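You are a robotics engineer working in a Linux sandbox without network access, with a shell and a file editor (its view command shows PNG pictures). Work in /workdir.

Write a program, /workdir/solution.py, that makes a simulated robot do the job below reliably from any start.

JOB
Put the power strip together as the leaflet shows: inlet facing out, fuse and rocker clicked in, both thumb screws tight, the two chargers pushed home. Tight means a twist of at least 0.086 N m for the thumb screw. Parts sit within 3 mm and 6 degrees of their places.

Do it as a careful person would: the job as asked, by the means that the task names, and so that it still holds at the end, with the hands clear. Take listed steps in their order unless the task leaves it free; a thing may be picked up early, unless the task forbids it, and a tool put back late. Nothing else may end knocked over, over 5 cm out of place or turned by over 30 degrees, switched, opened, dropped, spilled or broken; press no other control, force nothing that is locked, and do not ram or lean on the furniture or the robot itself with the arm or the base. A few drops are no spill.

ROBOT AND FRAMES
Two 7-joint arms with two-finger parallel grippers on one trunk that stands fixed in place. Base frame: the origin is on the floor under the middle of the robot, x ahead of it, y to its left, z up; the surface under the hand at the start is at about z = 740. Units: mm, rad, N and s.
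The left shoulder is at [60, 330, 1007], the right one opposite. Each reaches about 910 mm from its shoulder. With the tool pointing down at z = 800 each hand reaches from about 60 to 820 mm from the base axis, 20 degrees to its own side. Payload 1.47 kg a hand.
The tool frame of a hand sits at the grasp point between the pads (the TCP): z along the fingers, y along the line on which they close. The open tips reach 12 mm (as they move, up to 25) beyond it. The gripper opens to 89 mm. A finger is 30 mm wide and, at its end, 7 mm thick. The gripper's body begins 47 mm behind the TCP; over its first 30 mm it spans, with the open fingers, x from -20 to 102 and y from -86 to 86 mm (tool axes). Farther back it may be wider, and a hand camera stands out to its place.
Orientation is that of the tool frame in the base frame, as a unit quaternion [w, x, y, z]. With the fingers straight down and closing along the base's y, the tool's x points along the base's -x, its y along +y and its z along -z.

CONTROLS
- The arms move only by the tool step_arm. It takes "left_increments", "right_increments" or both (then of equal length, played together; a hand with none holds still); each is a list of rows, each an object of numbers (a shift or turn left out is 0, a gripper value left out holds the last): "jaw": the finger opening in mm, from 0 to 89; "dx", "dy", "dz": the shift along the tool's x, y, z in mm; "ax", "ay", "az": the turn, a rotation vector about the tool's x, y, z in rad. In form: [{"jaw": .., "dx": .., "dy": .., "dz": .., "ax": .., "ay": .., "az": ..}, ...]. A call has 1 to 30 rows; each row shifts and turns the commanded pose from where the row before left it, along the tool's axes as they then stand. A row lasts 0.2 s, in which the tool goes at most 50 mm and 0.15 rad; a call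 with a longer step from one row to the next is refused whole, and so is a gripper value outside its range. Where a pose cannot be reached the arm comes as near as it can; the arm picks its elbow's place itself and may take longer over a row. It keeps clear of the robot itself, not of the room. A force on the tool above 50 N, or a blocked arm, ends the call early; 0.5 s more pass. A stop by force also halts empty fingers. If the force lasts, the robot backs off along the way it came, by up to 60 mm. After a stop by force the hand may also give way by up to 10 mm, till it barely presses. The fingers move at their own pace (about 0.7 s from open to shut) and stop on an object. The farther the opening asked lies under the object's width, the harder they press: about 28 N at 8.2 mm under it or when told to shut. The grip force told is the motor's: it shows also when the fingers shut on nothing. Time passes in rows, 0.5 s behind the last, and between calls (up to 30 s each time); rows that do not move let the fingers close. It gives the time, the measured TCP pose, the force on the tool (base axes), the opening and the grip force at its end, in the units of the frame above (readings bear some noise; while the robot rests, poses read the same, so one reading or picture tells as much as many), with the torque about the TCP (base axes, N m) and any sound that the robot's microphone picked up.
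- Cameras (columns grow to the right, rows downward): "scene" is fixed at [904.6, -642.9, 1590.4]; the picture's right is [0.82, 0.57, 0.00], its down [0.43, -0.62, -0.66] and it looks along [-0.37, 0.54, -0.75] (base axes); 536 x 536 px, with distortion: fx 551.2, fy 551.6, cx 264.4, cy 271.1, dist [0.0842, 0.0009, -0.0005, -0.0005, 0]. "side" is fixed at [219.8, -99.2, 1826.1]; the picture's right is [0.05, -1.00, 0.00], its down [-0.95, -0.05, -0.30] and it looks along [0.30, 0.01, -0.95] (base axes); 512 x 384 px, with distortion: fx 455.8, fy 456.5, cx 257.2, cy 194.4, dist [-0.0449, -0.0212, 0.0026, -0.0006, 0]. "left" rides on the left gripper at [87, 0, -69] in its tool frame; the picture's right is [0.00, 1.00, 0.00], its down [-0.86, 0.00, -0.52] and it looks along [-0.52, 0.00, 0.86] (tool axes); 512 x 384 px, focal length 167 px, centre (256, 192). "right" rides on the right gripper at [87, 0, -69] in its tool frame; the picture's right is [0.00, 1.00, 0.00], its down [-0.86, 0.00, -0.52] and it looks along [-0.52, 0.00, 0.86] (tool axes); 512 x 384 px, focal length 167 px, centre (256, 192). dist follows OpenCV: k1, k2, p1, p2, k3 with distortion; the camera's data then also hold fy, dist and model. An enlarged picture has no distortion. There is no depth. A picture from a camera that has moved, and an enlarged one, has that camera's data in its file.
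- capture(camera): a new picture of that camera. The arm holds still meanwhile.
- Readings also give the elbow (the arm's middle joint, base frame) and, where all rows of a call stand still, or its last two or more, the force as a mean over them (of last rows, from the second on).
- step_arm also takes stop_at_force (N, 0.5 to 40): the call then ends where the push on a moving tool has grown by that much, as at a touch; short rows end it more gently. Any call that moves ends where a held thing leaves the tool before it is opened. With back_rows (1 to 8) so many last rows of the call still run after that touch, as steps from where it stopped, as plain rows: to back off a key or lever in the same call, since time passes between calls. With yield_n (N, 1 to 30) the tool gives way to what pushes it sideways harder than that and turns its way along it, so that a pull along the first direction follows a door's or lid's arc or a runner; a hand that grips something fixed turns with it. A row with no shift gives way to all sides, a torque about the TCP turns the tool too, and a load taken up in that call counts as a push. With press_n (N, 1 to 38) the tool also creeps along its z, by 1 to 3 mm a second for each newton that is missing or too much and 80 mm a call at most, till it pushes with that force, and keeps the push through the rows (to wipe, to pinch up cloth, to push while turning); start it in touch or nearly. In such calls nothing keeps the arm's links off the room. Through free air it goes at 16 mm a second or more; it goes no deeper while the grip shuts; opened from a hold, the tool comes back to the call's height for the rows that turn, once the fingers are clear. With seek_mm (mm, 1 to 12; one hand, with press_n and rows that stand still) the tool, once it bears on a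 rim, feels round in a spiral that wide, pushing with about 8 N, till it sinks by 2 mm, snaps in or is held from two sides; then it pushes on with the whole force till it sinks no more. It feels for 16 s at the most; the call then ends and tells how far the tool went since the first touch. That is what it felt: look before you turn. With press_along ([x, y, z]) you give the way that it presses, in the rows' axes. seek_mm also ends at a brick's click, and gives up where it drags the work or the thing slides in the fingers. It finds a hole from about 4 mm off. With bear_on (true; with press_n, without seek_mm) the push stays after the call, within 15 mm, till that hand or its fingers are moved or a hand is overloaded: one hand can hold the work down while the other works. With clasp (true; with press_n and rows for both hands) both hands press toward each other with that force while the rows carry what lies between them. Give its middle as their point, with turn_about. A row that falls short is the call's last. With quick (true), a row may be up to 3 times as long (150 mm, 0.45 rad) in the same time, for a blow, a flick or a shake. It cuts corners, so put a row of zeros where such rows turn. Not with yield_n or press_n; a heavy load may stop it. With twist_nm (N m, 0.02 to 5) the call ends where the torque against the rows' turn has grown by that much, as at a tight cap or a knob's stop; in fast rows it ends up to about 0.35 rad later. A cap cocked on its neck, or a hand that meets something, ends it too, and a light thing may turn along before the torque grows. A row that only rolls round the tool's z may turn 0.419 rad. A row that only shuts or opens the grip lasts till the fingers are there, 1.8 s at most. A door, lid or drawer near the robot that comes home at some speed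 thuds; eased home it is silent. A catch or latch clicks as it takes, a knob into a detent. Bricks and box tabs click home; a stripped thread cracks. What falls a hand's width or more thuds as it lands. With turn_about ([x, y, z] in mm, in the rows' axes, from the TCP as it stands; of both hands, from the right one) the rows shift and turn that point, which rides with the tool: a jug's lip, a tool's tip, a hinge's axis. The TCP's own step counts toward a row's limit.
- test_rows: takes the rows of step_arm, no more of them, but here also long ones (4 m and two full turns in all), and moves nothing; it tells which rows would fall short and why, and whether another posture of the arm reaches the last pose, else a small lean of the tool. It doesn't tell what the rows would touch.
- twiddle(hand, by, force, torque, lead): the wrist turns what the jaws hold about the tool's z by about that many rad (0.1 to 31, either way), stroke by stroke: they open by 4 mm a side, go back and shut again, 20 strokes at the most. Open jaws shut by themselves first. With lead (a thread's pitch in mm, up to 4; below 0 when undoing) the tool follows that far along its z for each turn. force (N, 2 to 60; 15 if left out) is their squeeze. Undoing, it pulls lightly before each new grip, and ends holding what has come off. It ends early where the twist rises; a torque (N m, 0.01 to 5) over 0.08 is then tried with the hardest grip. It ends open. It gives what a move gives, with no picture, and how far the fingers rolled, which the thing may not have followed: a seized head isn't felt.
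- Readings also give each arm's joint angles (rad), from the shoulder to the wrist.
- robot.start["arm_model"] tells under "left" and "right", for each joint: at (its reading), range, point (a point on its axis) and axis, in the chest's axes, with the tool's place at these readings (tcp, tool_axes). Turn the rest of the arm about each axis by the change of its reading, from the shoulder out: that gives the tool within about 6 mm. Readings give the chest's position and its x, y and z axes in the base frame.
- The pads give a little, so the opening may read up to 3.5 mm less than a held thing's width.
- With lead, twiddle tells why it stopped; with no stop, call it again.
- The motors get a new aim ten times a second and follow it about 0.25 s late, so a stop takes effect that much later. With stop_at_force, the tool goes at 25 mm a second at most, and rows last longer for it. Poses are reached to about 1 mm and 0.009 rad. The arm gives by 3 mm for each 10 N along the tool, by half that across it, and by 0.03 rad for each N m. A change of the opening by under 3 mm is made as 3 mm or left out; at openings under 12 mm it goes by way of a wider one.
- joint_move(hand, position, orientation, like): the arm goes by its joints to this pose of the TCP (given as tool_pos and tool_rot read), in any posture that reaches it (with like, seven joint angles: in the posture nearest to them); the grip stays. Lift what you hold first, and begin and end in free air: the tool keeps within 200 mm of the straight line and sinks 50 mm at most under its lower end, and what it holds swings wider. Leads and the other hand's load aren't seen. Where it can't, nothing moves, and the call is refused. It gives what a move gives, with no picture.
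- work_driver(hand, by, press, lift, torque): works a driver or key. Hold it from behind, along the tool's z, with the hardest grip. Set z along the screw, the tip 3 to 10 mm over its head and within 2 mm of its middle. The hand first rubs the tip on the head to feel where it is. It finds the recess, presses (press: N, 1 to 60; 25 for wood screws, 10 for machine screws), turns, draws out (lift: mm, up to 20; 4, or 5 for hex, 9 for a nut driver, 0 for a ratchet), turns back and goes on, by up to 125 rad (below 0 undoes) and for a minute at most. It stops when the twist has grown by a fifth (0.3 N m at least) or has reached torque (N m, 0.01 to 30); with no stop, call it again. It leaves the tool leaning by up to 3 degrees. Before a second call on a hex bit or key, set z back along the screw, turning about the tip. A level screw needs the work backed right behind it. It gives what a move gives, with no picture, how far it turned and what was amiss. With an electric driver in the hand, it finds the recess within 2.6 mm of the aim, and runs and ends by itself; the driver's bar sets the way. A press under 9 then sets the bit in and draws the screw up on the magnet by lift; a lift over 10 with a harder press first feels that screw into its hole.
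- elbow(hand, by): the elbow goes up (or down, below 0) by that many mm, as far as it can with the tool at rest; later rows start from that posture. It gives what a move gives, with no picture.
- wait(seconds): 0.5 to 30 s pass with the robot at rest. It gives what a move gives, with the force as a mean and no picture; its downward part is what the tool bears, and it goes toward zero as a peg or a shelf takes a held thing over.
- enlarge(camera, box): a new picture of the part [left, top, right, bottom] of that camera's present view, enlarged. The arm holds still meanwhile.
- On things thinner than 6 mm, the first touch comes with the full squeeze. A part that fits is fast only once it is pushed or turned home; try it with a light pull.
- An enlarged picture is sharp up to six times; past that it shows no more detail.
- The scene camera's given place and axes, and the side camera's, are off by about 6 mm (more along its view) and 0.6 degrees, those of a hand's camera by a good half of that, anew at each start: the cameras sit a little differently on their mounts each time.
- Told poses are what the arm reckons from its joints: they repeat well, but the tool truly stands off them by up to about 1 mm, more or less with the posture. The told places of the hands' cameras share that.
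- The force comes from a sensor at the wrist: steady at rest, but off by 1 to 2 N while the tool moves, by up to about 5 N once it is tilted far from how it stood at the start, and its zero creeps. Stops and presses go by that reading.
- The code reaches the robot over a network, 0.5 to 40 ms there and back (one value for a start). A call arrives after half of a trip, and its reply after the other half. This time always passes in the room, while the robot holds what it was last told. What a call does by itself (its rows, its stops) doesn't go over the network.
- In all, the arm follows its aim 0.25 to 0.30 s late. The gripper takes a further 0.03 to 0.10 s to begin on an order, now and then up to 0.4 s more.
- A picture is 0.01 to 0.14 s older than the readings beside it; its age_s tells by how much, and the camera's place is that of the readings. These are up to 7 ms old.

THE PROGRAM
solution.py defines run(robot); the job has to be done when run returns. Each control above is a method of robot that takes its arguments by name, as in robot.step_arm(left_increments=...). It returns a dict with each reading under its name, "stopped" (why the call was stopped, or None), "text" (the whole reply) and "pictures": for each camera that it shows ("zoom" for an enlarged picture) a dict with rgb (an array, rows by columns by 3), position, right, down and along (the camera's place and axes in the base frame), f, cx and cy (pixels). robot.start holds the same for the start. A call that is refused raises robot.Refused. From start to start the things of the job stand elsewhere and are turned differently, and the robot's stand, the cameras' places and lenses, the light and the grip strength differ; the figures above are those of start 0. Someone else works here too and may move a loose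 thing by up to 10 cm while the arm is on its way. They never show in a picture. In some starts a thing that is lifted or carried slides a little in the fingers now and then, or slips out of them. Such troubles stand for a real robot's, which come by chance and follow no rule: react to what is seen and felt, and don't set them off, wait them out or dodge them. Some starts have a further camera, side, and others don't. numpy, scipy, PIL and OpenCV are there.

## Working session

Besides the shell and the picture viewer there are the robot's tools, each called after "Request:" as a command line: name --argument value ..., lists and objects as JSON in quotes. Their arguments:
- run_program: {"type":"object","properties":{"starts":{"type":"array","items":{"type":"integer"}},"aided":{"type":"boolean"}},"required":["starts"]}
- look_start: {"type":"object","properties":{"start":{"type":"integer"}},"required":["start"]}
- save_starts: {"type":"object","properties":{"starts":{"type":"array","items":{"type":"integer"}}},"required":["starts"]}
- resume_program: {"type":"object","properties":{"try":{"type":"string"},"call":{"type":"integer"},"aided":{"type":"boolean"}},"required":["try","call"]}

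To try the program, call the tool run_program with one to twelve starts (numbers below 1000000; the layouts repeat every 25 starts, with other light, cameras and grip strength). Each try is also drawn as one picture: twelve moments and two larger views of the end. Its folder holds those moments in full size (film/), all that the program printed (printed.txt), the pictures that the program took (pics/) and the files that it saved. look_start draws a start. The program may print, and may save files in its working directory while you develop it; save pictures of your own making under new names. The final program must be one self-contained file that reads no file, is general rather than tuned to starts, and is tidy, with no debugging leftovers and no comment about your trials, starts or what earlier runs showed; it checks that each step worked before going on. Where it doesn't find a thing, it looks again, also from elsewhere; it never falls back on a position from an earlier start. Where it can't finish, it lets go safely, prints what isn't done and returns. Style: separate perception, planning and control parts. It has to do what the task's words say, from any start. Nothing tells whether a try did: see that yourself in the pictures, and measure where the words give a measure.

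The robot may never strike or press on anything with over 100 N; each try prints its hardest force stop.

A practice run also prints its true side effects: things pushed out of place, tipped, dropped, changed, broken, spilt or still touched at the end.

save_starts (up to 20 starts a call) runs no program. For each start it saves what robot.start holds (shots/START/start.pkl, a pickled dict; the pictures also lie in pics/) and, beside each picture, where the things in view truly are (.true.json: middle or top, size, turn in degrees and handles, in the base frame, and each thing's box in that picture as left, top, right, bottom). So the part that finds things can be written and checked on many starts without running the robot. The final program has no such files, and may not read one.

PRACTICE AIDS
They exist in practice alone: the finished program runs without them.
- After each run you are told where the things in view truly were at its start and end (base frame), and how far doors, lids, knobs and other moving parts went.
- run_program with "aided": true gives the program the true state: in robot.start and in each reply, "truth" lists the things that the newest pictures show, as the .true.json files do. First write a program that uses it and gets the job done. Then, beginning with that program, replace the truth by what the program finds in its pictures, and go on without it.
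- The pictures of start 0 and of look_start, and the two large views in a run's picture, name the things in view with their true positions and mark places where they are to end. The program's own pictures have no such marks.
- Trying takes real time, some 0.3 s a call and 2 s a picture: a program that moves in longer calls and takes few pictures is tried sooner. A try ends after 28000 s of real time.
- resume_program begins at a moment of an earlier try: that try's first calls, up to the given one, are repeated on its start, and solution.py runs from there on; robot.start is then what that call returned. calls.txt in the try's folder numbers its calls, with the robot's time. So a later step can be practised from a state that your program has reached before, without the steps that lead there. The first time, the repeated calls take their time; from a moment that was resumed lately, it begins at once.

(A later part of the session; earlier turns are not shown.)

```bash
cd /workdir && cat src/40_scene.py src/45_gauge.py
```

```text
FIXTURES = (BASE, RACK, CRADLE, LEAFLET)
COUNTS = {BASE: 1, RACK: 1, COVER: 1, CUP: 4, GREEN_CHARGER: 1, YELLOW_CHARGER: 1, SWITCH: 1, RAIL: 2, BAR: 1, INLET: 1,
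          ROCKER: 1, CRADLE: 1, SCREW: 2, FUSE: 1}
DULL = ("white", "grey", "black")
LIKELY, CERTAIN = 0.36, 0.68
LYING_FLAT = covariance_of((5, 5, 0.4), (0.1, 0.1, 6))
LEANING = covariance_of((4, 4, 0.4), 3)
LYING_ANYHOW = covariance_of(4, 5)


@dataclass(eq=False)
class Thing:
    kind: Kind
    pose: np.ndarray
    score: float = 1.0
    seat: Seat = None
    pressings: int = 0

    @property
    def seated(self):
        return self.seat is not None

    @property
    def position(self):
        return self.pose[:3, 3]

    @property
    def points(self):
        return carry(self.pose, self.kind.shape.points)

    @property
    def loose(self):
        return not self.seated and self.kind not in FIXTURES

    def encloses(self, point):
        return within(carry(inverse(self.pose), point), self.kind.shape.low - 1, self.kind.shape.high + 1).all()

    def distance_to(self, point):
        return self.kind.shape.gap_to(carry(inverse(self.pose), point)[None], 999)


@dataclass
class Held:
    """A thing between the fingers, and its pose in the tool's axes."""
    thing: Thing
    pose: np.ndarray


def resting(kind, rotation, place, level):
    """The pose in which a thing so turned lies on a level."""
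    return frame(rotation, (*place[:2], level - (kind.shape.points @ rotation[2]).min()))


def nearest_rest(kind, rotation):
    ups = np.array([rotation @ twin[:3, :3] @ up for up in kind.rests for twin in kind.twins])
    return turn(aligning(ups[ups[:, 2].argmax()], Z)) @ rotation


def footprints(kind, up, points):
    """The rotations and places in which a thing, with this side up, covers most of the points on the table."""
    cell, laid = max(2.0, kind.shape.radius / 40), turn(aligning(up, Z))
    coloured = np.vstack([corners_of(s) for s in kind.shape.solids if s.colour == kind.colour]) @ laid.T
    middle, size = (coloured.max(0) + coloured.min(0)) / 2, np.ptp(coloured, axis=0)
    half_turn = kind.reversible or (kind.symmetry > 1 and abs(up[2]) == 1)
    found = []
    for yaw in spread(0, np.pi if half_turn else 2 * np.pi, min(5 / kind.shape.radius, 0.26)):
        local = points[:, :2] @ turn(yaw * Z)[:2, :2] / cell
        origin = local.min(0) - 2
        cells = np.int32(np.rint(local - origin))
        counts = np.zeros(cells.max(0) + 3, np.float32)
        np.add.at(counts, tuple(cells.T), 1)
        counts = cv2.boxFilter(counts, -1, np.int32(size[1::-1] / cell / 2 + 0.5) * 2 + 1, normalize=False,
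                               borderType=cv2.BORDER_CONSTANT)
        best = np.argwhere(counts > 0.97 * counts.max())
        best = best[length(best - best.mean(0)).argmin()]
        found.append((counts.max(), turn(yaw * Z) @ laid, turn(yaw * Z) @ (np.r_[(best + origin) * cell, 0] - middle)))
    most = max(count for count, _, _ in found)
    return [(rotation, place) for count, rotation, place in sorted(found, key=lambda f: -f[0]) if count > 0.72 * most]


class Scene:
    """What is known of the table and the things on it."""

    def __init__(self):
        self.things = []
        self.table_low, self.table_high = np.full(2, np.inf), np.full(2, -np.inf)
        self.white_borders = np.empty((0, 3))
        self.last_places = {}       # where a thing of each kind was last lost from sight
        self.setbacks = []          # poses of the tool at which something went wrong

    def of_kind(self, kind):
        return [thing for thing in self.things if thing.kind is kind]

    def spare(self, kind):
        return [thing for thing in self.of_kind(kind) if thing.loose]

    def on_strip(self, thing):
        local = carry(inverse(self.of_kind(BASE)[0].pose), thing.points)
        return (np.abs(local) < COVER.shape.high - 2)[:, :2].all(1).any()

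    def missing(self):
        return [kind for kind, count in COUNTS.items() if len(self.of_kind(kind)) < count]

    def ground(self, points):
        """The height of the table, or of what is fixed on it, under each point. Rims don't count."""
        heights = np.full(len(points), float(TABLE))
        for thing in self.things:
            if not thing.loose and thing.kind is not LEAFLET:
                shape, local = thing.kind.shape, carry(inverse(thing.pose), points)
                over = (np.abs(local[:, None, :2] - shape.middles[:, :2]) < shape.halves[:, :2] - 3).all(2)
                tops = thing.position[2] + shape.middles[:, 2] + shape.halves[:, 2]
                heights = np.maximum(heights, (over * tops).max(1))
        return heights

    def close_up(self, camera, points, margin, without=()):
        """A picture of the points, told what else may stand before them."""
        picture = camera.picture_of(points, margin)
        middle = np.mean(points, 0)
        picture.obstacles += [(thing.kind.shape, thing.pose, -1.0) for thing in self.things
                              if thing not in without and thing.kind is not LEAFLET and thing.distance_to(middle) < 99]
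        return picture

    def learn_table(self, picture):
        """Widens the table's known bounds by the largest patch of its colour."""
        mask = cv2.morphologyEx(np.uint8(picture.mask("table")), cv2.MORPH_OPEN, np.ones((7, 7)))
        contours = cv2.findContours(mask, cv2.RETR_EXTERNAL, cv2.CHAIN_APPROX_NONE)[0]
        if contours:
            border = picture.on_level(max(contours, key=cv2.contourArea)[:, 0], TABLE)[:, :2]
            low, high = np.percentile(border, (2, 98), axis=0)
            self.table_low, self.table_high = np.minimum(self.table_low, low), np.maximum(self.table_high, high)

    def unexplained(self, picture, kind):
        """The pixels of a kind's colour that neither the hand nor a known thing accounts for."""
        hand, hand_pose, _ = picture.obstacles[0]
        fingers = [solid for solid in hand.solids if solid.high[1] > -40]
        mask = picture.mask(kind.colour) & ~picture.silhouette(fingers, hand_pose, 1)
        for thing in self.things:
            doubtful = thing.kind is kind and thing.score <= CERTAIN and not thing.seated
            if not doubtful and (thing.kind is not LEAFLET or self.of_kind(COVER)):
                solids = [s for s in thing.kind.shape.solids
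                          if s.colour == kind.colour or thing.kind is LEAFLET or (thing.loose and kind.colour in DULL)]
                mask &= ~picture.silhouette(solids, thing.pose, 2)
        return cv2.morphologyEx(np.uint8(mask), cv2.MORPH_OPEN, np.ones((3, 3)))

    def likeliest_blob(self, picture, kind, tried):
        """The pixels of the patch on the table that comes nearest to such a thing in size."""
        mask = self.unexplained(picture, kind) * ~tried
        labels = cv2.connectedComponents(cv2.dilate(mask, np.ones((5, 5))))[1]
        pixels, labels, blobs = np.c_[columns, rows], labels[rows, columns], []
        usual = min((kind.shape.faces[2] == kind.colour).sum() * kind.shape.spacing ** 2,
                    np.prod(np.sort(kind.shape.high - kind.shape.low)[1:]))
        for label in np.flatnonzero(np.bincount(labels) > 20):
            blob = pixels[labels == label]
            middle = picture.on_level(blob.mean(0), TABLE + 10)
            size = len(blob) / picture.scale_at(middle) ** 2 / usual
            if within(size, 0.15, 7) and within(middle[:2], self.table_low - 15, self.table_high + 15).all():
                blobs.append((abs(np.log(size)), blob))
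        return min(blobs, key=lambda item: item[0], default=(0, None))[1]

    def refit(self, picture, kind, pose, radius):
        """Fits a thing near a pose, on whatever lies under it: flat, unless the picture shows that it isn't."""
        def grounded(place, rotation):
            slope, result = (picture.eye - place) / (picture.eye[2] - place[2]), frame(rotation, place)
            for stage in range(1 if kind in FIXTURES else 3):
                points = carry(result, kind.shape.points)
                result = shifted(result, ((self.ground(points) if stage else TABLE) - points[:, 2]).max() * slope)
            return result

        free = best_fit(picture, kind.shape, [pose, grounded(pose[:3, 3], pose[:3, :3])], radius, LYING_ANYHOW)
        place, rotation = free.pose[:3, 3], free.pose[:3, :3]
        flat, leaning = (fit(picture, kind.shape, start, Estimate(start, covariance)) for start, covariance in (
            (grounded(place, nearest_rest(kind, rotation)), LYING_FLAT), (grounded(place, rotation), LEANING)))
        return flat if kind in FIXTURES else plainest(0.02 + 1 / kind.shape.radius, flat, leaning, free)

    def identify(self, camera, picture, kind, blob):
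        """Looks closely at a patch and fits the thing to it, in each way that it may lie."""
        best, close = None, None
        level = TABLE if kind in FIXTURES else self.ground(picture.on_level([blob.mean(0)], TABLE + 10))[0]
        doubtful = [thing for thing in self.of_kind(kind) if thing.score <= CERTAIN]
        for up in kind.rests:
            heights = kind.shape.faces[0] @ up
            points = picture.on_level(blob[some_of(len(blob), 1500)], level + np.median(heights) - heights.min())
            poses = [resting(kind, rotation, place, level) for rotation, place in footprints(kind, up, points)]
            close = close or self.close_up(camera, carry(poses[0], kind.shape.corners), 14, doubtful)
            estimate = best_fit(close, kind.shape, poses, 8 + kind.shape.radius / 12, LYING_ANYHOW, keep=4)
            best = estimate if best is None or estimate.score > best.score + 0.04 else best
            if best.score > CERTAIN + 0.1:
                break
        return self.refit(close, kind, best.pose, 3) if best.score > 0.6 * LIKELY else best

    def add(self, kind, estimate):
        """Keeps the likeliest of a kind, and of things in one place."""
        new = Thing(kind, estimate.pose, estimate.score * estimate.seen ** 0.3)
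        rivals = [thing for thing in self.things if not thing.seated and thing.loose == new.loose
                  and (thing.encloses(new.position) or new.encloses(thing.position))]
        if len(set(self.of_kind(kind)) - set(rivals)) == COUNTS[kind]:
            rivals.append(min(self.of_kind(kind), key=lambda thing: thing.score + thing.seated))
        if all(rival.score < new.score and not rival.seated for rival in rivals):
            self.things = [thing for thing in self.things if thing not in rivals] + [new]

    def follow(self, camera, thing, forget=True):
        """Measures a thing anew if it is in view, and forgets it if it has gone. Tells whether it was seen."""
        if not camera.faces(thing.position):
            return False
        picture = self.close_up(camera, carry(thing.pose, thing.kind.shape.corners), 12, [thing])
        if picture.outline(thing.kind.shape, thing.pose, 200)[3] < 0.5:
            return False
        estimate = self.refit(picture, thing.kind, thing.pose, 9)
        if estimate.score > max(LIKELY - 0.06, 0.55 * thing.score):
            thing.pose, thing.score = estimate.pose, estimate.score
            return True
        if forget:
            self.forget(thing)
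        return False

    def forget(self, thing):
        self.things.remove(thing)
        self.last_places[thing.kind] = thing.position

    def scan(self, camera):
        """Looks over the camera's view for what is missing or in doubt, and measures anew what lies loose there."""
        picture, known = camera.panorama(), [thing for thing in self.things if thing.loose]
        self.learn_table(picture)
        for kind, count in COUNTS.items():
            for thing in self.of_kind(kind):
                if thing in known and length(thing.position[:2] - picture.eye[:2]) < 220:
                    self.follow(camera, thing)
            tried = np.zeros(picture.rgb.shape[:2], bool)
            for _ in range(count + 3):
                sure = sum(thing.score > CERTAIN or thing.seated for thing in self.of_kind(kind))
                blob = self.likeliest_blob(picture, kind, tried) if sure < count else None
                if blob is None:
                    break
                estimate = self.identify(camera, picture, kind, blob)
                covered = picture.silhouette(kind.shape.solids, estimate.pose, 2.5)
                tried |= covered
                if estimate.score < 0.6 * LIKELY or covered[blob[:, 1], blob[:, 0]].mean() < 0.15:
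                    tried[blob[:, 1], blob[:, 0]] = True
                if estimate.score > LIKELY and estimate.seen > 0.45:
                    self.add(kind, estimate)
        self.find_leaflet(picture)

    def find_leaflet(self, picture):
        """Its foot is the longest straight border, facing the robot, between the table and a large white patch."""
        self.things = [thing for thing in self.things if thing.kind is not LEAFLET]
        white = cv2.morphologyEx(self.unexplained(picture, LEAFLET), cv2.MORPH_CLOSE, np.ones((9, 9)))
        white = cv2.morphologyEx(white, cv2.MORPH_OPEN, np.ones((25, 25)))
        rows, columns = np.nonzero(cv2.dilate(white, np.ones((9, 9))) * picture.mask("table"))
        self.white_borders = np.unique(np.vstack(
            [self.white_borders, np.rint(picture.on_level(np.c_[columns, rows], TABLE) / 4) * 4]), axis=0)
        points = self.white_borders[within(self.white_borders[:, 0] - self.table_low[0], 250, 600)]
        for thing in self.of_kind(COVER):
            points = points[(np.abs(carry(inverse(thing.pose), points)) > COVER.shape.high + 12)[:, :2].any(1)]
        lines = [(yaw, points[np.abs(ahead - at) < 5]) for yaw in np.arange(-40, 41) * DEG
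                 for ahead in [points @ turn(yaw * Z)[:, 0]] for at in np.unique(np.rint(ahead / 4) * 4)]
        yaw, foot = max(lines, key=lambda line: len(line[1]), default=(0, ()))
        if len(foot) > 40:
            middle = np.percentile(foot, (2, 98), axis=0).mean(0)
            self.things.append(Thing(LEAFLET, frame(turn(yaw * Z) @ turn(LEAFLET_LEAN * Y), middle)))


@dataclass
class Misfit:
    """How far a part is off its seat: along the strip, across it and upward, and by what angle."""
    along: float
    across: float
    high: float
    angle: float

    def entered(self, seat):
        return np.hypot(self.along, self.across) < 2.8 and self.high < seat.standoff + 2.2 and self.angle < 12 * DEG

    def home(self):
        return np.hypot(self.along, self.across) < 2.4 and self.high < 1.8 and self.angle < 5 * DEG


def nearest_twin(kind, pose, like):
    return max(pose @ kind.twins, key=lambda twin: (twin[:3, :3] * like[:3, :3]).sum())


def misfit_of(thing, home):
    shift, angles = np.split(offset(thing.pose, nearest_twin(thing.kind, home, thing.pose)), 2)
    angles = np.cross(angles, home[:3, 2]) if thing.kind.symmetry == ROUND else angles
    return Misfit(*shift @ turn(heading(home[:3, 0]) * Z), length(angles))


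def expected_pose(scene, seat):
    return scene.of_kind(BASE)[0].pose @ seat.pose


def locate_seat(scene, camera, seat, held=None, margin=60):
    """Measures where a seat is, by the base around it or, once that is on, by the cover."""
    base = scene.of_kind(BASE)[0]
    guide = next((thing for thing in scene.things if thing.seat is COVER_SEAT and seat is not COVER_SEAT), base)
    on_base = np.eye(4) if guide is base else COVER_SEAT.pose
    picture = scene.close_up(camera, carry(base.pose @ seat.pose, seat.kind.shape.corners), margin,
                             [guide, held and held.thing])
    if held:
        picture.obstacles.append((held.thing.kind.shape, picture.tool @ held.pose, 1.0))
    level = resting(BASE, turn(heading(base.pose[:3, 0]) * Z), base.position, TABLE) @ on_base
    estimate = best_fit(picture, guide.kind.shape, [level], 3, covariance_of((1.5, 1.5, 0.4), (0.1, 0.1, 0.25)))
    if estimate.edges > 0.4:
        base.pose = estimate.pose @ inverse(on_base)
        for thing in scene.things:
            thing.pose = base.pose @ thing.seat.pose if thing.seated else thing.pose
    return base.pose @ seat.pose


def inspect_seat(scene, camera, thing, seat):
    """Measures how a part lies in its seat. Gives None if it isn't made out there."""
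    if not camera.faces(thing.position):
        return None
    shape, home = seat.kind.shape, locate_seat(scene, camera, seat, margin=18 if seat.finish == "clip" else 60)
    twin = nearest_twin(seat.kind, home, thing.pose)
    picture = scene.close_up(camera, carry(home, shape.corners), 14, [thing])
    raised = [shifted(twin, up * Z) for up in np.arange(0, seat.standoff + 7, 2.5)]
    estimate = plainest(0.06, best_fit(picture, shape, [twin], 1, covariance_of((0.7, 0.7, 0.1), (0.1, 0.1, 2))),
                        best_fit(picture, shape, [*raised, thing.pose], 1.5, covariance_of(0.7, 2.5), keep=4))
    if estimate.score < 0.3 or estimate.seen < 0.25:
        return None
    thing.pose = estimate.pose
    return misfit_of(thing, home)


def measure_held(camera, held, *other_poses):
    """Measures how a part sits between the fingers: as thought, or slid and turned. Tells whether it is seen there."""
    shape = held.thing.kind.shape
    picture = camera.picture_of(carry(camera.arm.pose @ held.pose, shape.corners), 8)
    axes, tips = picture.tool[:3, :3], carry(picture.tool, 18 * Z)
    both = np.kron(np.eye(2), axes)
    poses = [swung(picture.tool @ pose, angle * DEG * axes[:, 1], tips)
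             for pose in (held.pose, *other_poses) for angle in (0, 2, -2, 5, -5, 10, -10, 16, -16, 24, -24)]
    firm, slid = (both @ covariance_of(*doubts) @ both.T
                  for doubts in (((0.6, 0.5, 0.2), (0.5, 0.15, 0.7)), ((1, 0.5, 1), (1, 2, 0.7))))
    estimate = plainest(0.06, best_fit(picture, shape, poses[:1], 1.5, firm, axes.T[:2]),
                        best_fit(picture, shape, poses, 8, slid, axes.T[::2]))
    if estimate.score > 0.25:
        held.pose = inverse(picture.tool) @ estimate.pose
    return estimate.score > 0.25
```

```bash
cd /workdir && cat src/50_reach.py src/60_plan.py
```

```text
# ======================================================================================================================
# Planning
# ======================================================================================================================

SHOULDERS = {"left": np.array([60.0, 330, 1007]), "right": np.array([60.0, -330, 1007])}
JOINT_SIGNS = {"left": np.array([-1, 1, -1, 1, -1, 1, -1]), "right": np.ones(7)}
JOINTS_LOW = np.array([-3.05, -2.02, -3.05, -0.05, -3.05, -1.66, -3.05])
JOINTS_HIGH = np.array([3.05, 2.06, 3.05, 3.16, 3.05, 3.1, 3.05])
UPPER_ARM, FOREARM, WRIST_TO_TCP = np.array([[52.5, 0, 293], [-77.5, 0, 342.5], [-76, 0, 246.8]])
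STRAIGHT_ELBOW = 0.3998
FINGERS_DOWN = turn(np.pi * X)
UNDERSIDE = np.vstack([-Z, *(turn(a * Z) @ unit(X - dip * Z) for dip in (0, 1) for a in spread(0, 2 * np.pi, 0.8))])


def turns(axis, angles):
    """The rotation matrices for many angles about one axis."""
    skew, angles = np.cross(np.eye(3), axis), angles[:, None, None]
    return np.eye(3) + np.sin(angles) * skew + (1 - np.cos(angles)) * (skew @ skew)


def arm_at(hand, joints):
    """For each row of joint angles: the tool's pose, and points on the underside of the arm."""
    q = (joints * JOINT_SIGNS[hand]).T
    upper = turns(Z, q[0]) @ turns(Y, q[1]) @ turns(Z, q[2])
    fore = upper @ turns(Y, q[3])
    last = fore @ turns(Z, q[4]) @ turns(Y, q[5])
    elbow = SHOULDERS[hand] + upper @ UPPER_ARM
    wrist = elbow + fore @ FOREARM
    tools = np.tile(np.eye(4), (len(joints), 1, 1))
    tools[:, :3, :3], tools[:, :3, 3] = last @ turns(Z, q[6] + np.pi), wrist + last @ WRIST_TO_TCP
    balls = ((elbow, 90), (wrist - 170 * fore[..., 2], 65), (wrist, 80), (tools[:, :3, 3] - 240 * last[..., 2], 50))
    return tools, np.hstack([centre[:, None] + radius * UNDERSIDE for centre, radius in balls])


def postures(hand, tool):
    """Joint angles that give the tool this pose, one set for each roll of the wrist, and how awkward each is."""
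    roll, branch = np.tile(np.linspace(-2.85, 2.85, 229), 2), np.repeat([1, -1], 229)
    last = tool[:3, :3] @ turns(Z, -roll - np.pi)
    reach = tool[:3, 3] - last @ WRIST_TO_TCP - SHOULDERS[hand]
    upper_length, fore_length, out = length(UPPER_ARM), length(FOREARM), unit(reach)
    stretch = (dot(reach, reach) - upper_length ** 2 - fore_length ** 2) / (2 * upper_length * fore_length)
    bend = np.arccos(np.clip(stretch, -1, 1)) + STRAIGHT_ELBOW
    slant = np.arctan2(*(UPPER_ARM + turns(Y, bend) @ FOREARM).T[::2])
    across = last[..., 1] - dot(last[..., 1], out)[:, None] * out
    cosine = -dot(last[..., 1], out) / np.tan(bend - slant) / length(across)
    sine = branch * np.sqrt(np.maximum(1 - cosine ** 2, 0))
    inward = unit(cosine[:, None] * across + sine[:, None] * np.cross(out, across))
    upper = np.stack([inward, np.cross(out, inward), out], -1) @ turns(Y, -slant)
    wrist = (upper @ turns(Y, bend)).swapaxes(1, 2) @ last
    side = np.where(upper[:, 2, 0] < 0, 1, -1)
    joints = JOINT_SIGNS[hand] * np.c_[
        np.arctan2(side * upper[:, 1, 2], side * upper[:, 0, 2]), side * np.arccos(np.clip(upper[:, 2, 2], -1, 1)),
        np.arctan2(side * upper[:, 2, 1], -side * upper[:, 2, 0]), bend, np.arctan2(-wrist[:, 0, 1], wrist[:, 1, 1]),
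        np.arctan2(-wrist[:, 2, 0], wrist[:, 2, 2]), roll]
    level = unit(np.cross(Z, out))
    swivel = np.arctan2(dot(inward, level), -dot(inward, np.cross(out, level)))
    awkward = (0.5 * swivel ** 2 + 0.08 * joints[:, 4] ** 2 + 0.02 * roll ** 2 + 4 * np.maximum(stretch - 0.85, 0)
               + 1.5 * np.maximum(0.4 - np.abs(joints[:, 5]), 0) ** 2)
    possible = (within(stretch, -0.75, 0.985) & (np.abs(cosine) < 1) & (np.abs(swivel) < 1.3)
                & within(joints, JOINTS_LOW + 0.15, JOINTS_HIGH - 0.15).all(1))
    return joints[possible], awkward[possible]


class Room:
    """What the arm, the hand and a held part have to keep clear of."""
    CELL, CELLS, CORNER = 5, (300, 480), np.array([-200, -1200])

    def __init__(self, scene, without=()):
        self.scene, self._near = scene, {}
        self.points = np.vstack([np.empty((0, 3)), *(thing.points for thing in scene.things if thing not in without)])
        self.places = self.CORNER + self.CELL * np.stack(np.indices(self.CELLS), -1)
        tops = np.full(self.CELLS, TABLE, np.float32)
        np.maximum.at(tops, self.cells(self.points), self.points[:, 2])
        bare = (tops == TABLE) & within(self.places, scene.table_low, scene.table_high).all(2)
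        self.elbow_room = self.CELL * cv2.distanceTransform(np.uint8(bare), cv2.DIST_L2, 5)
        tops[~within(self.places[..., 1], min(scene.table_low[1], -600), max(scene.table_high[1], 600))] = 2000
        self.heights = cv2.dilate(tops, cv2.getStructuringElement(cv2.MORPH_ELLIPSE, (7, 7)))

    def cells(self, points):
        index = np.clip(np.int32(np.rint((points[..., :2] - self.CORNER) / self.CELL)), 0, np.array(self.CELLS) - 1)
        return index[..., 0], index[..., 1]

    def headroom(self, points):
        """The least height of the points (second last axis) over what is under or close beside them."""
        return (points[..., 2] - self.heights[self.cells(points)]).min(-1)

    def gap(self, tool, shut, opened, most=6):
        """The distance, if under most, between the hand and the nearest thing. The fingertips are tried first."""
        hand, to_hand = hand_shape(round(shut), round(opened)), inverse(tool @ FINGER_AXES)
        tips = tuple(carry(tool, 20 * Z).round(-1))
        if tips not in self._near:
            self._near[tips] = self.points[length(self.points - tips) < 35][::3]
        return hand.gap_to(carry(to_hand, self._near[tips]), 1) and hand.gap_to(carry(to_hand, self.points), most)

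    def misgivings(self, tools):
        """A cost for poses of the tool like those at which something has gone wrong."""
        return sum(2.5 * np.exp(-(((tools - failed) * (2.2, 2.2, 2.2, 0.03)) ** 2).sum((-1, -2)))
                   for failed in self.scene.setbacks)

    def posture(self, hand, tool, like=None):
        """The best joint angles for a pose, or the nearest to given ones, and their cost; none and inf if none do."""
        joints, costs = postures(hand, tool)
        costs = costs if like is None else 0.2 * costs + length(joints - like) ** 2
        for index in np.split(costs.argsort(), [1]) if len(joints) else ():
            clear = index[self.headroom(arm_at(hand, joints[index])[1]) > 15]
            if len(clear):
                return joints[clear[0]], costs[clear[0]]
        return None, np.inf

    def rise_needed(self, tool, load):
        """How far the tool has to go up before it and its load (points in its axes) can be moved about."""
        return max(25 - self.headroom(carry(tool, load)), 0)

    def passable(self, hand, start, end, load):
        tools, undersides = arm_at(hand, np.linspace(start, end, 3 + int(30 * np.abs(end - start).max())))
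        heights = self.headroom(np.array([carry(tool, load) for tool in tools]))
        return self.headroom(undersides)[1:].min() > 5 and heights.min() > min(12, heights[0] - 3, heights[-1] - 3)

    def way(self, hand, start, end, load):
        """Postures to pass through, up to the end: as low a way as is free, drawn in toward the robot if need be."""
        ends = list(zip(arm_at(hand, np.array([start, end]))[0], (start, end)))
        for inward, up in ((0, 0), (0, 40), (60, 30), (0, 90), (140, 70), (60, 160), (240, 130), (160, 260)):
            first, second = (self.posture(hand, shifted(tool, up * Z + np.clip(pull, -inward, inward)), joints)[0]
                             for tool, joints in ends
                             for pull in [np.clip(tool[:3, 3], (330, -300, 0), (330, 300, np.inf)) - tool[:3, 3]])
            for vias in ([first], [second], [first, second]) if up else ([],):
                stations = [start, *vias, end]
                if all(via is not None for via in vias) and all(
                        self.passable(hand, a, b, load) for a, b in itertools.pairwise(stations)):
                    return stations[1:]
        return None


def viewpoint(room, hand, point, distance, yaw):
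    """A pose of the tool that has its camera over a point, or as nearly over it as the arm reaches."""
    rotation = turn(yaw * Z) @ FINGERS_DOWN @ turn(10 * DEG * Y)
    upright = frame(rotation, point + distance * Z - rotation @ CAMERA_IN_TOOL[:3, 3])
    for lean in np.arange(0, 50, 7) * DEG:
        tool = swung(upright, lean * unit(np.cross(Z, SHOULDERS[hand] - point)), point)
        if not room.rise_needed(tool, hand_outline(0, WIDEST)) and room.posture(hand, tool)[1] < 1:
            return tool
    return None


LEAST_PLAY = 5
STOP_COST = 1.5
PAD_HALF_WIDTH, PAD_INSET = 15, 1.5


@dataclass
class Grip:
    """The tool's pose in a part's axes, the part's width between the pads, and how poor the hold is."""
    tool: np.ndarray
    width: float
    cost: float

    def opening(self, play=LEAST_PLAY):
        return max(self.width + play, 12)


def grips_on_pinch(kind, pinch, axis):
    """Grips on two opposite faces: from all round, shallow and deep, and with the pads' middles or their sides."""
    middle, half = (pinch.low + pinch.high) / 2, (pinch.high - pinch.low) / 2
    across, width = np.eye(3)[axis], 2 * half[axis]
    face = np.array(list(itertools.product(*([0] if i == axis else spread(-half[i], half[i], 1) for i in range(3)))))
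    hand = hand_shape(round(width) + 2, round(width) + LEAST_PLAY)
    approaches = [*turns(across, np.arange(24) * 15 * DEG) @ np.roll(across, 1),
                  *(-up for up in kind.rests if up @ across == 0 and np.abs(up).max() < 1)]
    for ahead, flip in itertools.product(approaches, (1,) if kind.symmetry == ROUND and axis < 2 else (1, -1)):
        axes = np.array([np.cross(flip * across, ahead), flip * across, ahead]).T
        sideways, _, deep = (face @ axes).T
        for reach, slide in itertools.product((3, 5, 7, 9, 12, 15, 18, 22, 26), (0, 6, -6, 11, -11, 14, -14)):
            tip = deep.min() + reach
            inset = np.minimum(PAD_HALF_WIDTH - np.abs(sideways - slide), tip - PAD_INSET - deep)
            touched = face[inset > 0]
            tool = frame(axes, middle + axes @ (slide, 0, tip - fingertip(width)))
            if len(touched) > 3 and hand.gap_to(carry(inverse(tool @ FINGER_AXES), kind.shape.points), 1) > 0.3:
                lever = length(np.cross(touched.mean(0) + middle, across))
                cost = (2.5 + 0.1 * lever) / length(touched.std(0)) + 2 / inset.max() + 0.025 * abs(slide)
                yield Grip(tool, width, cost)


class Grips:
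    """Grips, with their tool poses, their costs and the corners of their hands as arrays."""

    def __init__(self, grips):
        self.each = grips
        self.tools, self.costs = np.array([grip.tool for grip in grips]), np.float32([grip.cost for grip in grips])
        self.outlines = np.array([carry(grip.tool, hand_outline(grip.width, grip.opening())) for grip in grips])


@lru_cache(maxsize=None)
def grips_of(kind):
    return Grips([replace(grip, cost=grip.cost + drawback) for pinch, axis, drawback in kind.pinches
                  for grip in grips_on_pinch(kind, pinch, axis) if grip.cost < 4])


@dataclass
class Hold:
    """A part's pose and the posture of the arm that holds it there."""
    part: np.ndarray
    joints: np.ndarray


@dataclass
class Transfer:
    """One carry of a part: which hand takes it how, where from and where to, and the cost of its whole route."""
    hand: str
    grip: Grip
    source: Hold
    target: Hold
    cost: float
    final: bool


class Placement:
    """A part at a pose, and what it costs either hand to hold it there by each grip.

    The costs begin as estimates and are worked out in full only for the grips that come into question."""
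    ALLOWANCE = 0.4

    def __init__(self, room, kind, pose, grips, lean_weight=0.6):
        self.room, self.grips, self.joints = room, grips, {}
        twins = pose @ kind.twins
        self.twins = twins[(np.abs(twins[:, 2, :3] @ grips.tools[:, :3, 1].T) < 0.55).any(1)]
        tools = self.twins[:, None] @ grips.tools
        lean, cant = np.arccos(np.clip(-tools[..., 2, 2], -1, 1)), np.abs(tools[..., 2, 1])
        height = (grips.outlines @ self.twins[:, 2, :3].T).min(1).T + pose[2, 3] - TABLE
        costs = np.where((height > 0.1) & (lean < 92 * DEG) & (cant < 0.55), grips.costs / 2, np.inf)
        costs += lean_weight * lean ** 2 + 3 * cant + 0.6 / np.clip(height, 1, 4) + room.misgivings(tools)
        flanges = tools[..., :3, 3] - WRIST_TO_TCP[2] * tools[..., :3, 2]
        self.costs = self.ALLOWANCE + np.float32([
            costs + np.interp(length(flanges - SHOULDERS[hand]), (660, 725), (0, 0.3), right=np.inf) for hand in HANDS])
        self.lowest = self.costs.min(1, initial=np.inf)

    def work_out(self, hand, twin, index):
        grip = self.grips.each[index]
        tool = self.twins[twin] @ grip.tool
        gap, joints, cost = self.room.gap(tool, grip.width, grip.opening()), None, np.inf
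        if gap > 0.2:
            joints, cost = self.room.posture(HANDS[hand], tool)
        else:
            self.costs[:, twin, index] = np.inf
        self.joints[hand, twin, index] = joints
        self.costs[hand, twin, index] += cost + closeness(gap) - self.ALLOWANCE
        self.lowest[:, index] = self.costs[:, :, index].min(1)

    def hold(self, hand, index):
        """The cheapest way for a hand to hold the part by a grip, or None if its cost had to be worked out first."""
        key = hand, self.costs[hand, :, index].argmin(), index
        return Hold(self.twins[key[1]], self.joints[key]) if key in self.joints else self.work_out(*key)


def closeness(gap):
    """The cost of passing things so closely."""
    return 2.5 / (gap + 0.3) - 0.39


def cheapest_route(source, stops, targets, limit):
    """The first carry of the cheapest route to one of the targets, by way of any of the stops."""
    nodes = [source, *targets, *stops]
    lowest = np.array([node.lowest.ravel() for node in nodes])
    links = np.array([(row + lowest).min(1) for row in lowest], float)
    while targets:
        costs, before = dijkstra(links + STOP_COST, indices=0, return_predecessors=True)
        route = [1 + costs[1:1 + len(targets)].argmin()]
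        if costs[route[0]] - STOP_COST >= limit:
            break
        while route[0]:
            route.insert(0, before[route[0]])
        keys = [(node, *divmod((lowest[a] + lowest[b]).argmin(), len(source.grips.each)))
                for a, b in itertools.pairwise(route) for node in (a, b)]
        changed = next((node for node, hand, index in [keys[-1], *keys] if not nodes[node].hold(hand, index)), None)
        if changed is None:
            _, hand, index = keys[0]
            return Transfer(HANDS[hand], source.grips.each[index], source.hold(hand, index),
                            nodes[route[1]].hold(hand, index), costs[route[-1]] - STOP_COST, len(route) == 2)
        lowest[changed] = nodes[changed].lowest.ravel()
        links[changed] = links[:, changed] = (lowest[changed] + lowest).min(1)
    return None


def bare_spots(room, outline, drawbacks=None):
    """Places on the table for the middle of an outline, the best first: with room around it, and close to it."""
    places, middle = room.places[::4, ::4][room.elbow_room[::4, ::4] > 25], outline.mean(0)[:2]
    space = np.minimum(room.elbow_room[room.cells(places[:, None] + outline[:, :2] - middle)].min(1), 55)
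    costs = drawbacks(places) if drawbacks else 0.1 * length(places - middle)
    costs = costs + sum(30 * (length(places - tool[:2, 3]) < 50) for tool in room.scene.setbacks)
    return places[np.argsort(costs - space + 1e3 * (space < 15))]


def table_stops(room, kind, near, grips):
    """Free places to put a part down, in each way that it can lie: close to a point, and where both hands reach."""
    def reaches(places):
        return np.array([length(places - SHOULDERS[hand][:2]) for hand in HANDS])

    wishes = (lambda places: 0.1 * np.abs(reaches(places).min(0) - 480) + 0.03 * length(places - near[:2]),
              lambda places: 0.15 * np.maximum(reaches(places).max(0), 560))
    stops = []
    for up, yaw in itertools.product(kind.rests + kind.self_righting, np.arange(12) * 30 * DEG):
        if abs(up[2]) < 1 or yaw < 1.99 * np.pi / kind.symmetry:
            rotation = turn(yaw * Z) @ turn(aligning(up, Z))
            outline = kind.shape.points[some_of(len(kind.shape.points), 80)] @ rotation.T
            for place in {tuple(bare_spots(room, outline, wish)[0] - outline.mean(0)[:2]) for wish in wishes}:
                stops.append(Placement(room, kind, resting(kind, rotation, place, TABLE), grips))
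    return stops


def plan_transfer(scene, thing, goal=None):
    """The next carry that brings a part toward a goal pose or, if there is none, out of the way.

    A part that no hand reaches squarely is taken askew, as if it were tipped toward the robot."""
    room, kind, grips = Room(scene, [thing]), thing.kind, grips_of(thing.kind)
    source, direct = Placement(room, kind, thing.pose, grips), None
    if goal is not None:
        target = Placement(room, kind, goal, grips, lean_weight=1.0)
        direct = cheapest_route(source, [], [target], 9)
        if direct and direct.cost < 5:
            return direct
    stops = table_stops(room, kind, thing.position, grips)
    axis = max([*thing.pose[:3, :3].T, *-thing.pose[:3, :3].T], key=lambda direction: -direction[1])
    for tip in (0, 10, 15, 20, 25):
        source = Placement(room, kind, swung(thing.pose, tip * DEG * axis, thing.position), grips) if tip else source
        best = cheapest_route(source, *(([], stops) if goal is None else (stops, [target])), direct.cost if direct else 30)
        if best or direct:
            return replace(best, final=best.final and goal is not None) if best else direct
    return None


def best_hold(placements, hand, limit):
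    """The best hold at one of these placements for a hand that has its part already, and so only one grip."""
    key = HANDS.index(hand), 0
    while (best := min(placements, key=lambda placement: placement.lowest[key])).lowest[key] < limit:
        if hold := best.hold(*key):
            return hold
    return None


def revise_transfer(scene, held, transfer, goal):
    """The carry as it can still be made if the part has come to sit otherwise in the fingers, or None."""
    room, kind, grip = Room(scene, [held.thing]), held.thing.kind, replace(transfer.grip, tool=inverse(held.pose))
    tips = corners_of(box(16, grip.width / 2, around(fingertip(grip.width), 1), ""))
    if length(carry(grip.tool, tips) - carry(transfer.grip.tool, tips)).max() < 2:
        return transfer
    grips = Grips([replace(grip, cost=0)])
    for pose, limit in ((goal, 9 if transfer.final else 3), (transfer.target.part, 9)):
        if pose is not None and (hold := best_hold([Placement(room, kind, pose, grips)], transfer.hand, limit)):
            return replace(transfer, grip=grip, target=hold, final=pose is goal)
    hold = best_hold(table_stops(room, kind, held.thing.position, grips), transfer.hand, 9)
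    return hold and replace(transfer, grip=grip, target=hold, final=False)


def plan_fetch(scene, things, goal):
    """The thing to take next and its carry: the handiest of these things, or else one that lies in their way."""
    neighbours = sorted((other for other in scene.things if other.loose and other not in things),
                        key=lambda other: min(other.distance_to(thing.position) for thing in things))
    for candidates, aim in [(things, goal), *(([other], None) for other in neighbours[:2])]:
        plans = [(thing, transfer) for thing in candidates if (transfer := plan_transfer(scene, thing, aim))]
        if plans:
            return min(plans, key=lambda plan: plan[1].cost)
    return None, None


def plan_touch(room, busy_hand, spot, opening, most_lean, yaws=12):
    """The hand, the tool's pose and the posture for bringing the fingertips down on a spot.

    The fingers close along the spot's y, or one of so many directions spread evenly from there."""
    options, point = [], spot[:3, 3]
    for hand, lean, yaw in itertools.product(HANDS, np.arange(0, most_lean + 0.01, 5 * DEG), np.arange(yaws) / yaws):
        rotation = turn((2 * np.pi * yaw + heading(spot[:3, 0])) * Z) @ FINGERS_DOWN
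        axis = unit(np.cross(Z, SHOULDERS[hand] - point))
        rotation = turn(lean * max([*rotation.T, *-rotation.T], key=axis.dot)) @ rotation
        tips = hand_outline(opening, opening) @ rotation.T
        tool = frame(rotation, point - tips[tips[:, 2] < tips[:, 2].min() + 0.5].mean(0))
        joints, cost = room.posture(hand, tool)
        cost += 4 * lean + 20 * abs(rotation[2, 0]) + 0.3 * (hand != busy_hand) + room.misgivings(tool)
        if cost < np.inf:
            options.append((cost + closeness(room.gap(tool, opening, opening)), hand, tool, joints))
    return min(options, key=lambda option: option[0])[1:] if options else None
```

```bash
cd /workdir && cat src/70_arm.py src/80_work.py
```

```text
# ======================================================================================================================
# Control
# ======================================================================================================================

BRISK, WARY, GENTLE = 30, 5, 1.2    # mm a row
RIM = 1.8                           # a part that bears so much too high is on the rim of its seat


class Trouble(Exception):
    """A step didn't go as it should."""


class Refusal(Trouble):
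    """The robot won't make a move."""


def poses_between(start, goal, stride):
    step = offset(goal, start)
    count = int(max(length(step[:3]) / stride, length(step[3:]) / 0.1)) + 1
    return [nudged(start, step * (k + 1) / count) for k in range(count)]


class Arm:
    """An arm's readings and its plain moves."""

    def __init__(self, robot, hand):
        self.robot, self.hand = robot, hand
        self.camera = Camera(robot, self)
        self._read(robot.start)
        self.aim = self.pose
        self.gripped_width = 0.0
        self.heard_click = False

    def _read(self, reply):
        rotation = Rotation.from_quat(np.roll(reply[f"{self.hand}_tool_rot"], -1)).as_matrix()
        self.pose = frame(rotation, reply[f"{self.hand}_tool_pos"])
        self.joints = np.array(reply[f"{self.hand}_joint angles"])
        self.force = np.array(reply[f"{self.hand}_contact_force"])
        self.opening = max(reply[f"{self.hand}_grip_width"], 0)

    def _call(self, control, **arguments):
        try:
            reply = control(**arguments)
        except self.robot.Refused as refusal:
            raise Refusal(f"a move was refused: {refusal}") from None
        self._read(reply)
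        self.heard_click |= bool(re.search(r"heard:.*(snap|click)", reply["text"]))
        if reply["stopped"] or "out of reach" in reply["text"]:
            self.aim = self.pose
        if self.opening < max(self.gripped_width - 5, 0.5 * self.gripped_width):
            self.gripped_width = 0.0
            raise Trouble("the part slipped from the fingers")
        return reply

    def follow(self, poses, jaw=None, **options):
        """Moves through the poses, a row for each. Tells whether it was stopped, which only options allow for."""
        for first in range(0, len(poses), 30):
            rows = []
            for pose in poses[first:first + 30]:
                step, self.aim = offset(inverse(self.aim) @ pose, np.eye(4)), pose
                rows.append(dict(zip(("dx", "dy", "dz", "ax", "ay", "az"), step.tolist())))
            if jaw is not None:
                rows[0]["jaw"] = float(min(jaw, WIDEST))
            reply = self._call(self.robot.step_arm, **{f"{self.hand}_increments": rows}, **options)
            if reply["stopped"] and options:
                return True
            if reply["stopped"] or ("out of reach" in reply["text"] and length((pose - self.pose)[:3, 3]) > 2):
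                raise Trouble(f"a move fell short: {reply['stopped'] or 'out of reach'}")
        return False

    def move(self, goal, stride=BRISK):
        self.follow(poses_between(self.aim, goal, stride))

    def feel(self, goal, stride=GENTLE, force=3.5):
        """Moves toward a pose till it touches something. Tells whether it did."""
        return self.follow(poses_between(self.aim, goal, stride), stop_at_force=force)

    def move_warily(self, goal):
        if self.feel(goal, WARY, 5):
            raise Trouble("the hand met something on its way down")

    def press(self, force):
        """Pushes straight down, and gives way to the sideways force that the last push left."""
        relieved = shifted(self.aim, np.clip(0.2 * self.force, -2, 2) * (X + Y))
        self.follow([relieved] * 3, press_n=force, press_along=(-self.aim[2, :3]).tolist())
        self.aim = self.pose

    def seek(self):
        """Feels round for the hole whose rim the held part bears on."""
        self.follow([self.aim] * 2, press_n=8, seek_mm=3, press_along=(-self.aim[2, :3]).tolist())
        self.aim = self.pose

    def set_jaw(self, opening):
        self.gripped_width = 0.0
        if abs(opening - self.opening) > 1:
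            self.follow([self.aim] * int(2 + abs(opening - self.opening) / 25), jaw=opening)

    def swing(self, joints):
        """Goes to a posture by the joints, in pieces over which the tool keeps close to a straight line."""
        tools = arm_at(self.hand, np.linspace(self.joints, joints, 9))[0]
        places = tools[:, :3, 3]
        if (length(places - np.linspace(places[0], places[-1], 9)).max() > 120
                or places[:, 2].min() < places[[0, -1], 2].min() - 30):
            self.swing((self.joints + joints) / 2)
            return self.swing(joints)
        reply = self._call(self.robot.joint_move, hand=self.hand, position=places[-1].tolist(), like=joints.tolist(),
                           orientation=np.roll(Rotation.from_matrix(tools[-1, :3, :3]).as_quat(), 1).tolist())
        if reply["stopped"]:
            raise Trouble(f"the arm was stopped on its way: {reply['stopped']}")
        self.aim = tools[-1]

    def twiddle(self, angle, lead, torque):
        """Turns what is between the fingers. Tells whether the twist rose to the torque."""
        reply = self._call(self.robot.twiddle, hand=self.hand, by=angle, force=15, torque=torque, lead=lead)
        self.aim = self.pose
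        return "torque asked" in (reply["stopped"] or "")
class Body:
    """Gets about and looks about, with one hand at a time while the other waits aside."""

    def __init__(self, robot):
        self.scene = Scene()
        self.arms = {hand: Arm(robot, hand) for hand in HANDS}
        self.arm = self.arms["right"]
        self.held = None
        self.intent = None          # the pose of the tool that is being worked toward

    def room(self):
        return Room(self.scene, [self.held and self.held.thing])

    def load(self):
        """Points of the hand and of what it holds, in the tool's axes."""
        hand = hand_outline(self.arm.opening, self.arm.opening)
        if not self.held:
            return hand
        points = self.held.thing.kind.shape.points
        return np.vstack([hand, carry(self.held.pose, points[some_of(len(points), 200)])])

    def travel(self, tool, like=None):
        """Goes to a pose in free air: by a low way or, where the robot won't take that, by a higher one."""
        room = self.room()
        for extra in (0, 0, 50, 110):
            joints = room.posture(self.arm.hand, shifted(tool, extra * Z), like)[0]
            way = joints is not None and room.way(self.arm.hand, self.arm.joints, joints, self.load())
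            if way:
                with suppress(Refusal):
                    for station in way:
                        self.arm.swing(station)
                    if extra:
                        self.arm.move(tool)
                    return
            self.withdraw(40)
        raise Trouble("no free way was found for the arm")

    def hover_over(self, tool, like):
        self.intent = tool
        self.travel(shifted(tool, max(self.room().rise_needed(tool, self.load()), 30 if self.held else 50) * Z), like)

    def withdraw(self, least=0):
        """Goes straight up, slowly at first, till the hand and its load are clear, or as far as the arm reaches."""
        start, rise = self.arm.aim, min(max(self.room().rise_needed(self.arm.pose, self.load()), least), 150)
        heights = np.r_[np.arange(WARY, min(rise, 16), WARY), np.arange(30, rise, 15), rise]
        poses = [shifted(start, height * Z) for height in heights]
        self.arm.follow([pose for pose in poses if pose is poses[0] or len(postures(self.arm.hand, pose)[0])])

    def leave(self):
        self.withdraw(45)
        self.arm.set_jaw(WIDEST)

    def park(self):
        side = np.sign(SHOULDERS[self.arm.hand][1])
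        self.travel(frame(turn(side * 20 * DEG * Z) @ FINGERS_DOWN, (290, side * 470, 1020)))

    def use(self, hand):
        if hand != self.arm.hand:
            self.park()
            self.arm = self.arms[hand]

    def prepare(self):
        """Learns the colours, the table and the cameras' places on the hands."""
        for arm in self.arms.values():
            arm.camera.learn_colours(arm.camera.picture((256, 192), 1))
            self.scene.learn_table(arm.camera.picture((256, 192), 1))
            for opening in (WIDEST, 60, 36, 16):
                arm.set_jaw(opening)
                arm.camera.study_fingers()
            arm.set_jaw(WIDEST)
        self.use("left")

    def look_at(self, point, distance, yaw=0):
        """Brings a camera over a point, the busy hand's if that can do it. Tells whether it got there."""
        for hand in sorted(HANDS, key=lambda hand: length(point - SHOULDERS[hand]) + 60 * (hand != self.arm.hand)):
            tool = viewpoint(self.room(), hand, point, distance, yaw)
            if tool is not None:
                with suppress(Trouble):
                    self.use(hand)
                    self.travel(tool)
                    return True
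        return False

    def outlooks(self, aheads, asides):
        """Points spread over the table, from its left to its right."""
        origin = np.array([self.scene.table_low[0], (self.scene.table_low[1] + self.scene.table_high[1]) / 2, TABLE])
        return [origin + (ahead, aside, 0) for k, aside in enumerate(asides) for ahead in aheads[::(-1) ** k]]

    def survey(self):
        for point in self.outlooks((130, 340), (350, 0, -350)):
            if self.look_at(point, 370):
                self.scene.scan(self.arm.camera)

    def find(self, kind):
        """Looks for a missing thing: where it was lost, then all over the table, then closer and from other sides."""
        near = self.scene.last_places.get(kind, self.arm.pose[:3, 3]) * (X + Y) + TABLE * Z
        far, close = (sorted(self.outlooks(*grid), key=lambda point: length(point - near))
                      for grid in (((130, 340), (350, 0, -350)), ((90, 240, 390), (480, 240, 0, -240, -480))))
        views = [(near, 330, 0), (near, 260, 90), (near, 260, -90), *((point, 370, 0) for point in far),
                 *((point, 260, 70 * (-1) ** k) for k, point in enumerate(close))]
        for point, distance, yaw in views:
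            if kind in self.scene.missing() and self.look_at(point, distance, yaw * DEG):
                self.scene.scan(self.arm.camera)
        if kind in self.scene.missing():
            raise Trouble(f"the {kind.name} wasn't found")


class Handler(Body):
    """Picks parts up, puts them down and sets them into their seats."""

    def locate(self, seat, margin=60):
        return locate_seat(self.scene, self.arm.camera, seat, self.held, margin)

    def check_held(self, *other_poses):
        if not measure_held(self.arm.camera, self.held, *other_poses):
            raise Trouble(f"the {self.held.thing.kind.name} isn't made out between the fingers")

    def approach(self, things, goal):
        """Plans a carry and comes to hover over its thing, till what is seen from there bears the plan out."""
        for _ in range(4):
            thing, transfer = plan_fetch(self.scene, things, goal)
            if not transfer:
                self.scene.forget(min(things, key=lambda thing: thing.score))
                raise Trouble(f"no grip on the {things[0].kind.name} was found")
            grip, twin = transfer.grip, inverse(thing.pose) @ transfer.source.part
            tool = transfer.source.part @ grip.tool
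            gap = Room(self.scene, [thing]).gap(tool, grip.width, grip.opening())
            self.use(transfer.hand)
            self.hover_over(tool, transfer.source.joints)
            if not self.look_again(thing):
                self.look_at(thing.position, 240, heading(tool[:3, 0]) + 90 * DEG)
                self.look_again(thing)
                self.use(transfer.hand)
                self.hover_over(tool, transfer.source.joints)
            transfer.source.part = thing.pose @ twin
            change, tool = offset(transfer.source.part @ grip.tool, tool), transfer.source.part @ grip.tool
            if (length(change[3:]) < 8 * DEG
                    and Room(self.scene, [thing]).gap(tool, grip.width, grip.opening()) > min(0.7 * gap, 2)):
                return thing, transfer
        raise Trouble("what is seen doesn't bear any plan out")

    def look_again(self, thing):
        """Measures a thing and its neighbours anew. Tells whether the thing is in view."""
        for other in self.scene.things:
            if other.loose and other is not thing and other.distance_to(thing.position) < 60:
                self.scene.follow(self.arm.camera, other, forget=False)
        seen = self.scene.follow(self.arm.camera, thing)
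        if thing not in self.scene.things:
            self.intent = None
            raise Trouble(f"the {thing.kind.name} isn't where it was")
        return seen

    def pick(self, thing, transfer):
        arm, grip, room = self.arm, transfer.grip, Room(self.scene, [thing])
        tool = transfer.source.part @ grip.tool
        askew = length(offset(transfer.source.part, nearest_twin(thing.kind, thing.pose, transfer.source.part))[3:])
        opening = next((grip.opening(play) for play in (14 + 30 * askew, 11, 8)
                        if room.gap(tool, grip.width, grip.opening(play)) > 2.5), grip.opening())
        tips = carry(tool, hand_outline(grip.width, opening))
        height = (tips[:, 2] - self.scene.ground(tips)).min()
        arm.set_jaw(opening)
        arm.move(frame(tool[:3, :3], (*tool[:2, 3], arm.aim[2, 3])))
        arm.move_warily(shifted(tool, max(3 - height, 0) * Z))
        if height < 3:
            touched = arm.feel(shifted(tool, -(height + 4) * Z), GENTLE / 2, 3)
            rise = max(height - 0.8, 0) + fingertip(grip.width) - fingertip(opening)
            arm.move(shifted(arm.aim, rise * Z) if touched else tool)
        arm.set_jaw(0)
        if not within(arm.opening - grip.width, max(-4.5, -0.6 * grip.width), 3 + 30 * askew):
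            width = arm.opening
            arm.set_jaw(opening)
            raise Trouble(f"the fingers shut to {width:.1f} mm, not on the {thing.kind.name}")
        as_it_lay = inverse(tool) @ nearest_twin(thing.kind, thing.pose, transfer.source.part)
        self.held, arm.gripped_width = Held(thing, inverse(grip.tool)), min(arm.opening, grip.width)
        self.withdraw(30)
        self.check_held(*(poses_between(self.held.pose, as_it_lay, WARY) if askew > 0.01 else ()))

    def carry_over(self, transfer, goal):
        """Brings the held part over where it is to go, and chooses that anew whenever it has slid in the fingers."""
        reached = None
        for _ in range(4):
            transfer = revise_transfer(self.scene, self.held, transfer, goal)
            if not transfer:
                break
            if transfer is reached:
                return transfer
            self.hover_over(transfer.target.part @ inverse(self.held.pose), transfer.target.joints)
            self.check_held()
            reached = transfer
        raise Trouble(f"the {self.held.thing.kind.name} can't be set down as it sits in the fingers")

    def let_go(self, play):
        thing, thing.pose, self.held = self.held.thing, self.arm.pose @ self.held.pose, None
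        self.arm.set_jaw(max(self.arm.opening + play, 12))
        self.leave()

    def height_over(self, part):
        return (self.arm.pose @ self.held.pose - part)[2, 3]

    def lower(self, part):
        """Lowers the held part till it bears on something, or is a little under a pose."""
        self.arm.feel(shifted(self.arm.aim, -(self.height_over(part) + 3.5) * Z))

    def put_down(self, part):
        thing = self.held.thing
        self.arm.move_warily(shifted(part, 7 * Z) @ inverse(self.held.pose))
        self.lower(part)
        self.let_go(10)
        thing.pose = resting(thing.kind, nearest_rest(thing.kind, part[:3, :3]), thing.position, TABLE)

    def insert(self, seat, twin):
        """Sets the held part into its seat, feeling for that if it lands on the rim."""
        for _ in range(3):
            for _ in range(2):
                part = shifted(self.locate(seat), seat.standoff * Z) @ twin
                entry = max(5 - self.room().headroom(carry(part, seat.kind.shape.points)), 7)
                self.arm.move_warily(shifted(part, entry * Z) @ inverse(self.held.pose))
                before = self.held.pose
                self.check_held()
                if length(carry(self.held.pose - before, seat.kind.shape.corners)).max() < 1:
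                    break
            self.lower(part)
            if self.height_over(part) > RIM:
                self.arm.seek()
            if self.height_over(part) < RIM:
                return self.let_go(LEAST_PLAY)
            self.withdraw(15)
            self.check_held()
        raise Trouble(f"the {seat.kind.name} doesn't go into its seat")

    def bring(self, things, seat=None):
        """Takes one of the things to a seat, by way of the table as often as need be, or else out of the way."""
        for _ in range(6):
            goal = seat and shifted(expected_pose(self.scene, seat), seat.standoff * Z)
            thing, transfer = self.approach(things, goal)
            self.pick(thing, transfer)
            transfer = self.carry_over(transfer, goal)
            if transfer.final:
                self.insert(seat, inverse(goal) @ transfer.target.part)
                return thing
            self.put_down(transfer.target.part)
            if thing in things and not seat:
                return thing
            things = [thing] if thing in things else things
        raise Trouble(f"the {things[0].kind.name} doesn't come to lie as planned")

    def free_hand(self):
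        """After trouble: goes clear, and lays what the fingers may still hold on a bare piece of the table."""
        arm, held = self.arm, self.held
        arm.gripped_width, arm.aim = 0.0, arm.aim
        if held:
            held.thing.pose = arm.pose @ held.pose
            self.scene.forget(held.thing)
            with suppress(Trouble):
                self.withdraw(30)
                if arm.opening > 1.5:
                    self.lay_aside()
            self.held = None
        with suppress(Trouble):
            if held and arm.opening > 1.5:
                arm.set_jaw(arm.opening + 12)
            self.leave()

    def lay_aside(self):
        """Feels its way down to the table, on the nearest bare spot that the hand can get to as it is turned."""
        arm, room, load = self.arm, self.room(), self.load()
        part = carry(arm.aim @ self.held.pose, self.held.thing.kind.shape.corners)
        for spot in bare_spots(room, part)[:12]:
            tool = shifted(arm.aim, np.r_[spot - part.mean(0)[:2], TABLE - carry(arm.aim, load)[:, 2].min()])
            if room.posture(arm.hand, tool)[0] is not None:
                self.hover_over(shifted(tool, 20 * Z), arm.joints)
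                break
        arm.feel(shifted(arm.aim, (TABLE - arm.aim[2, 3]) * Z), 2 * GENTLE)
        self.scene.last_places[self.held.thing.kind] = arm.pose[:3, 3]
```

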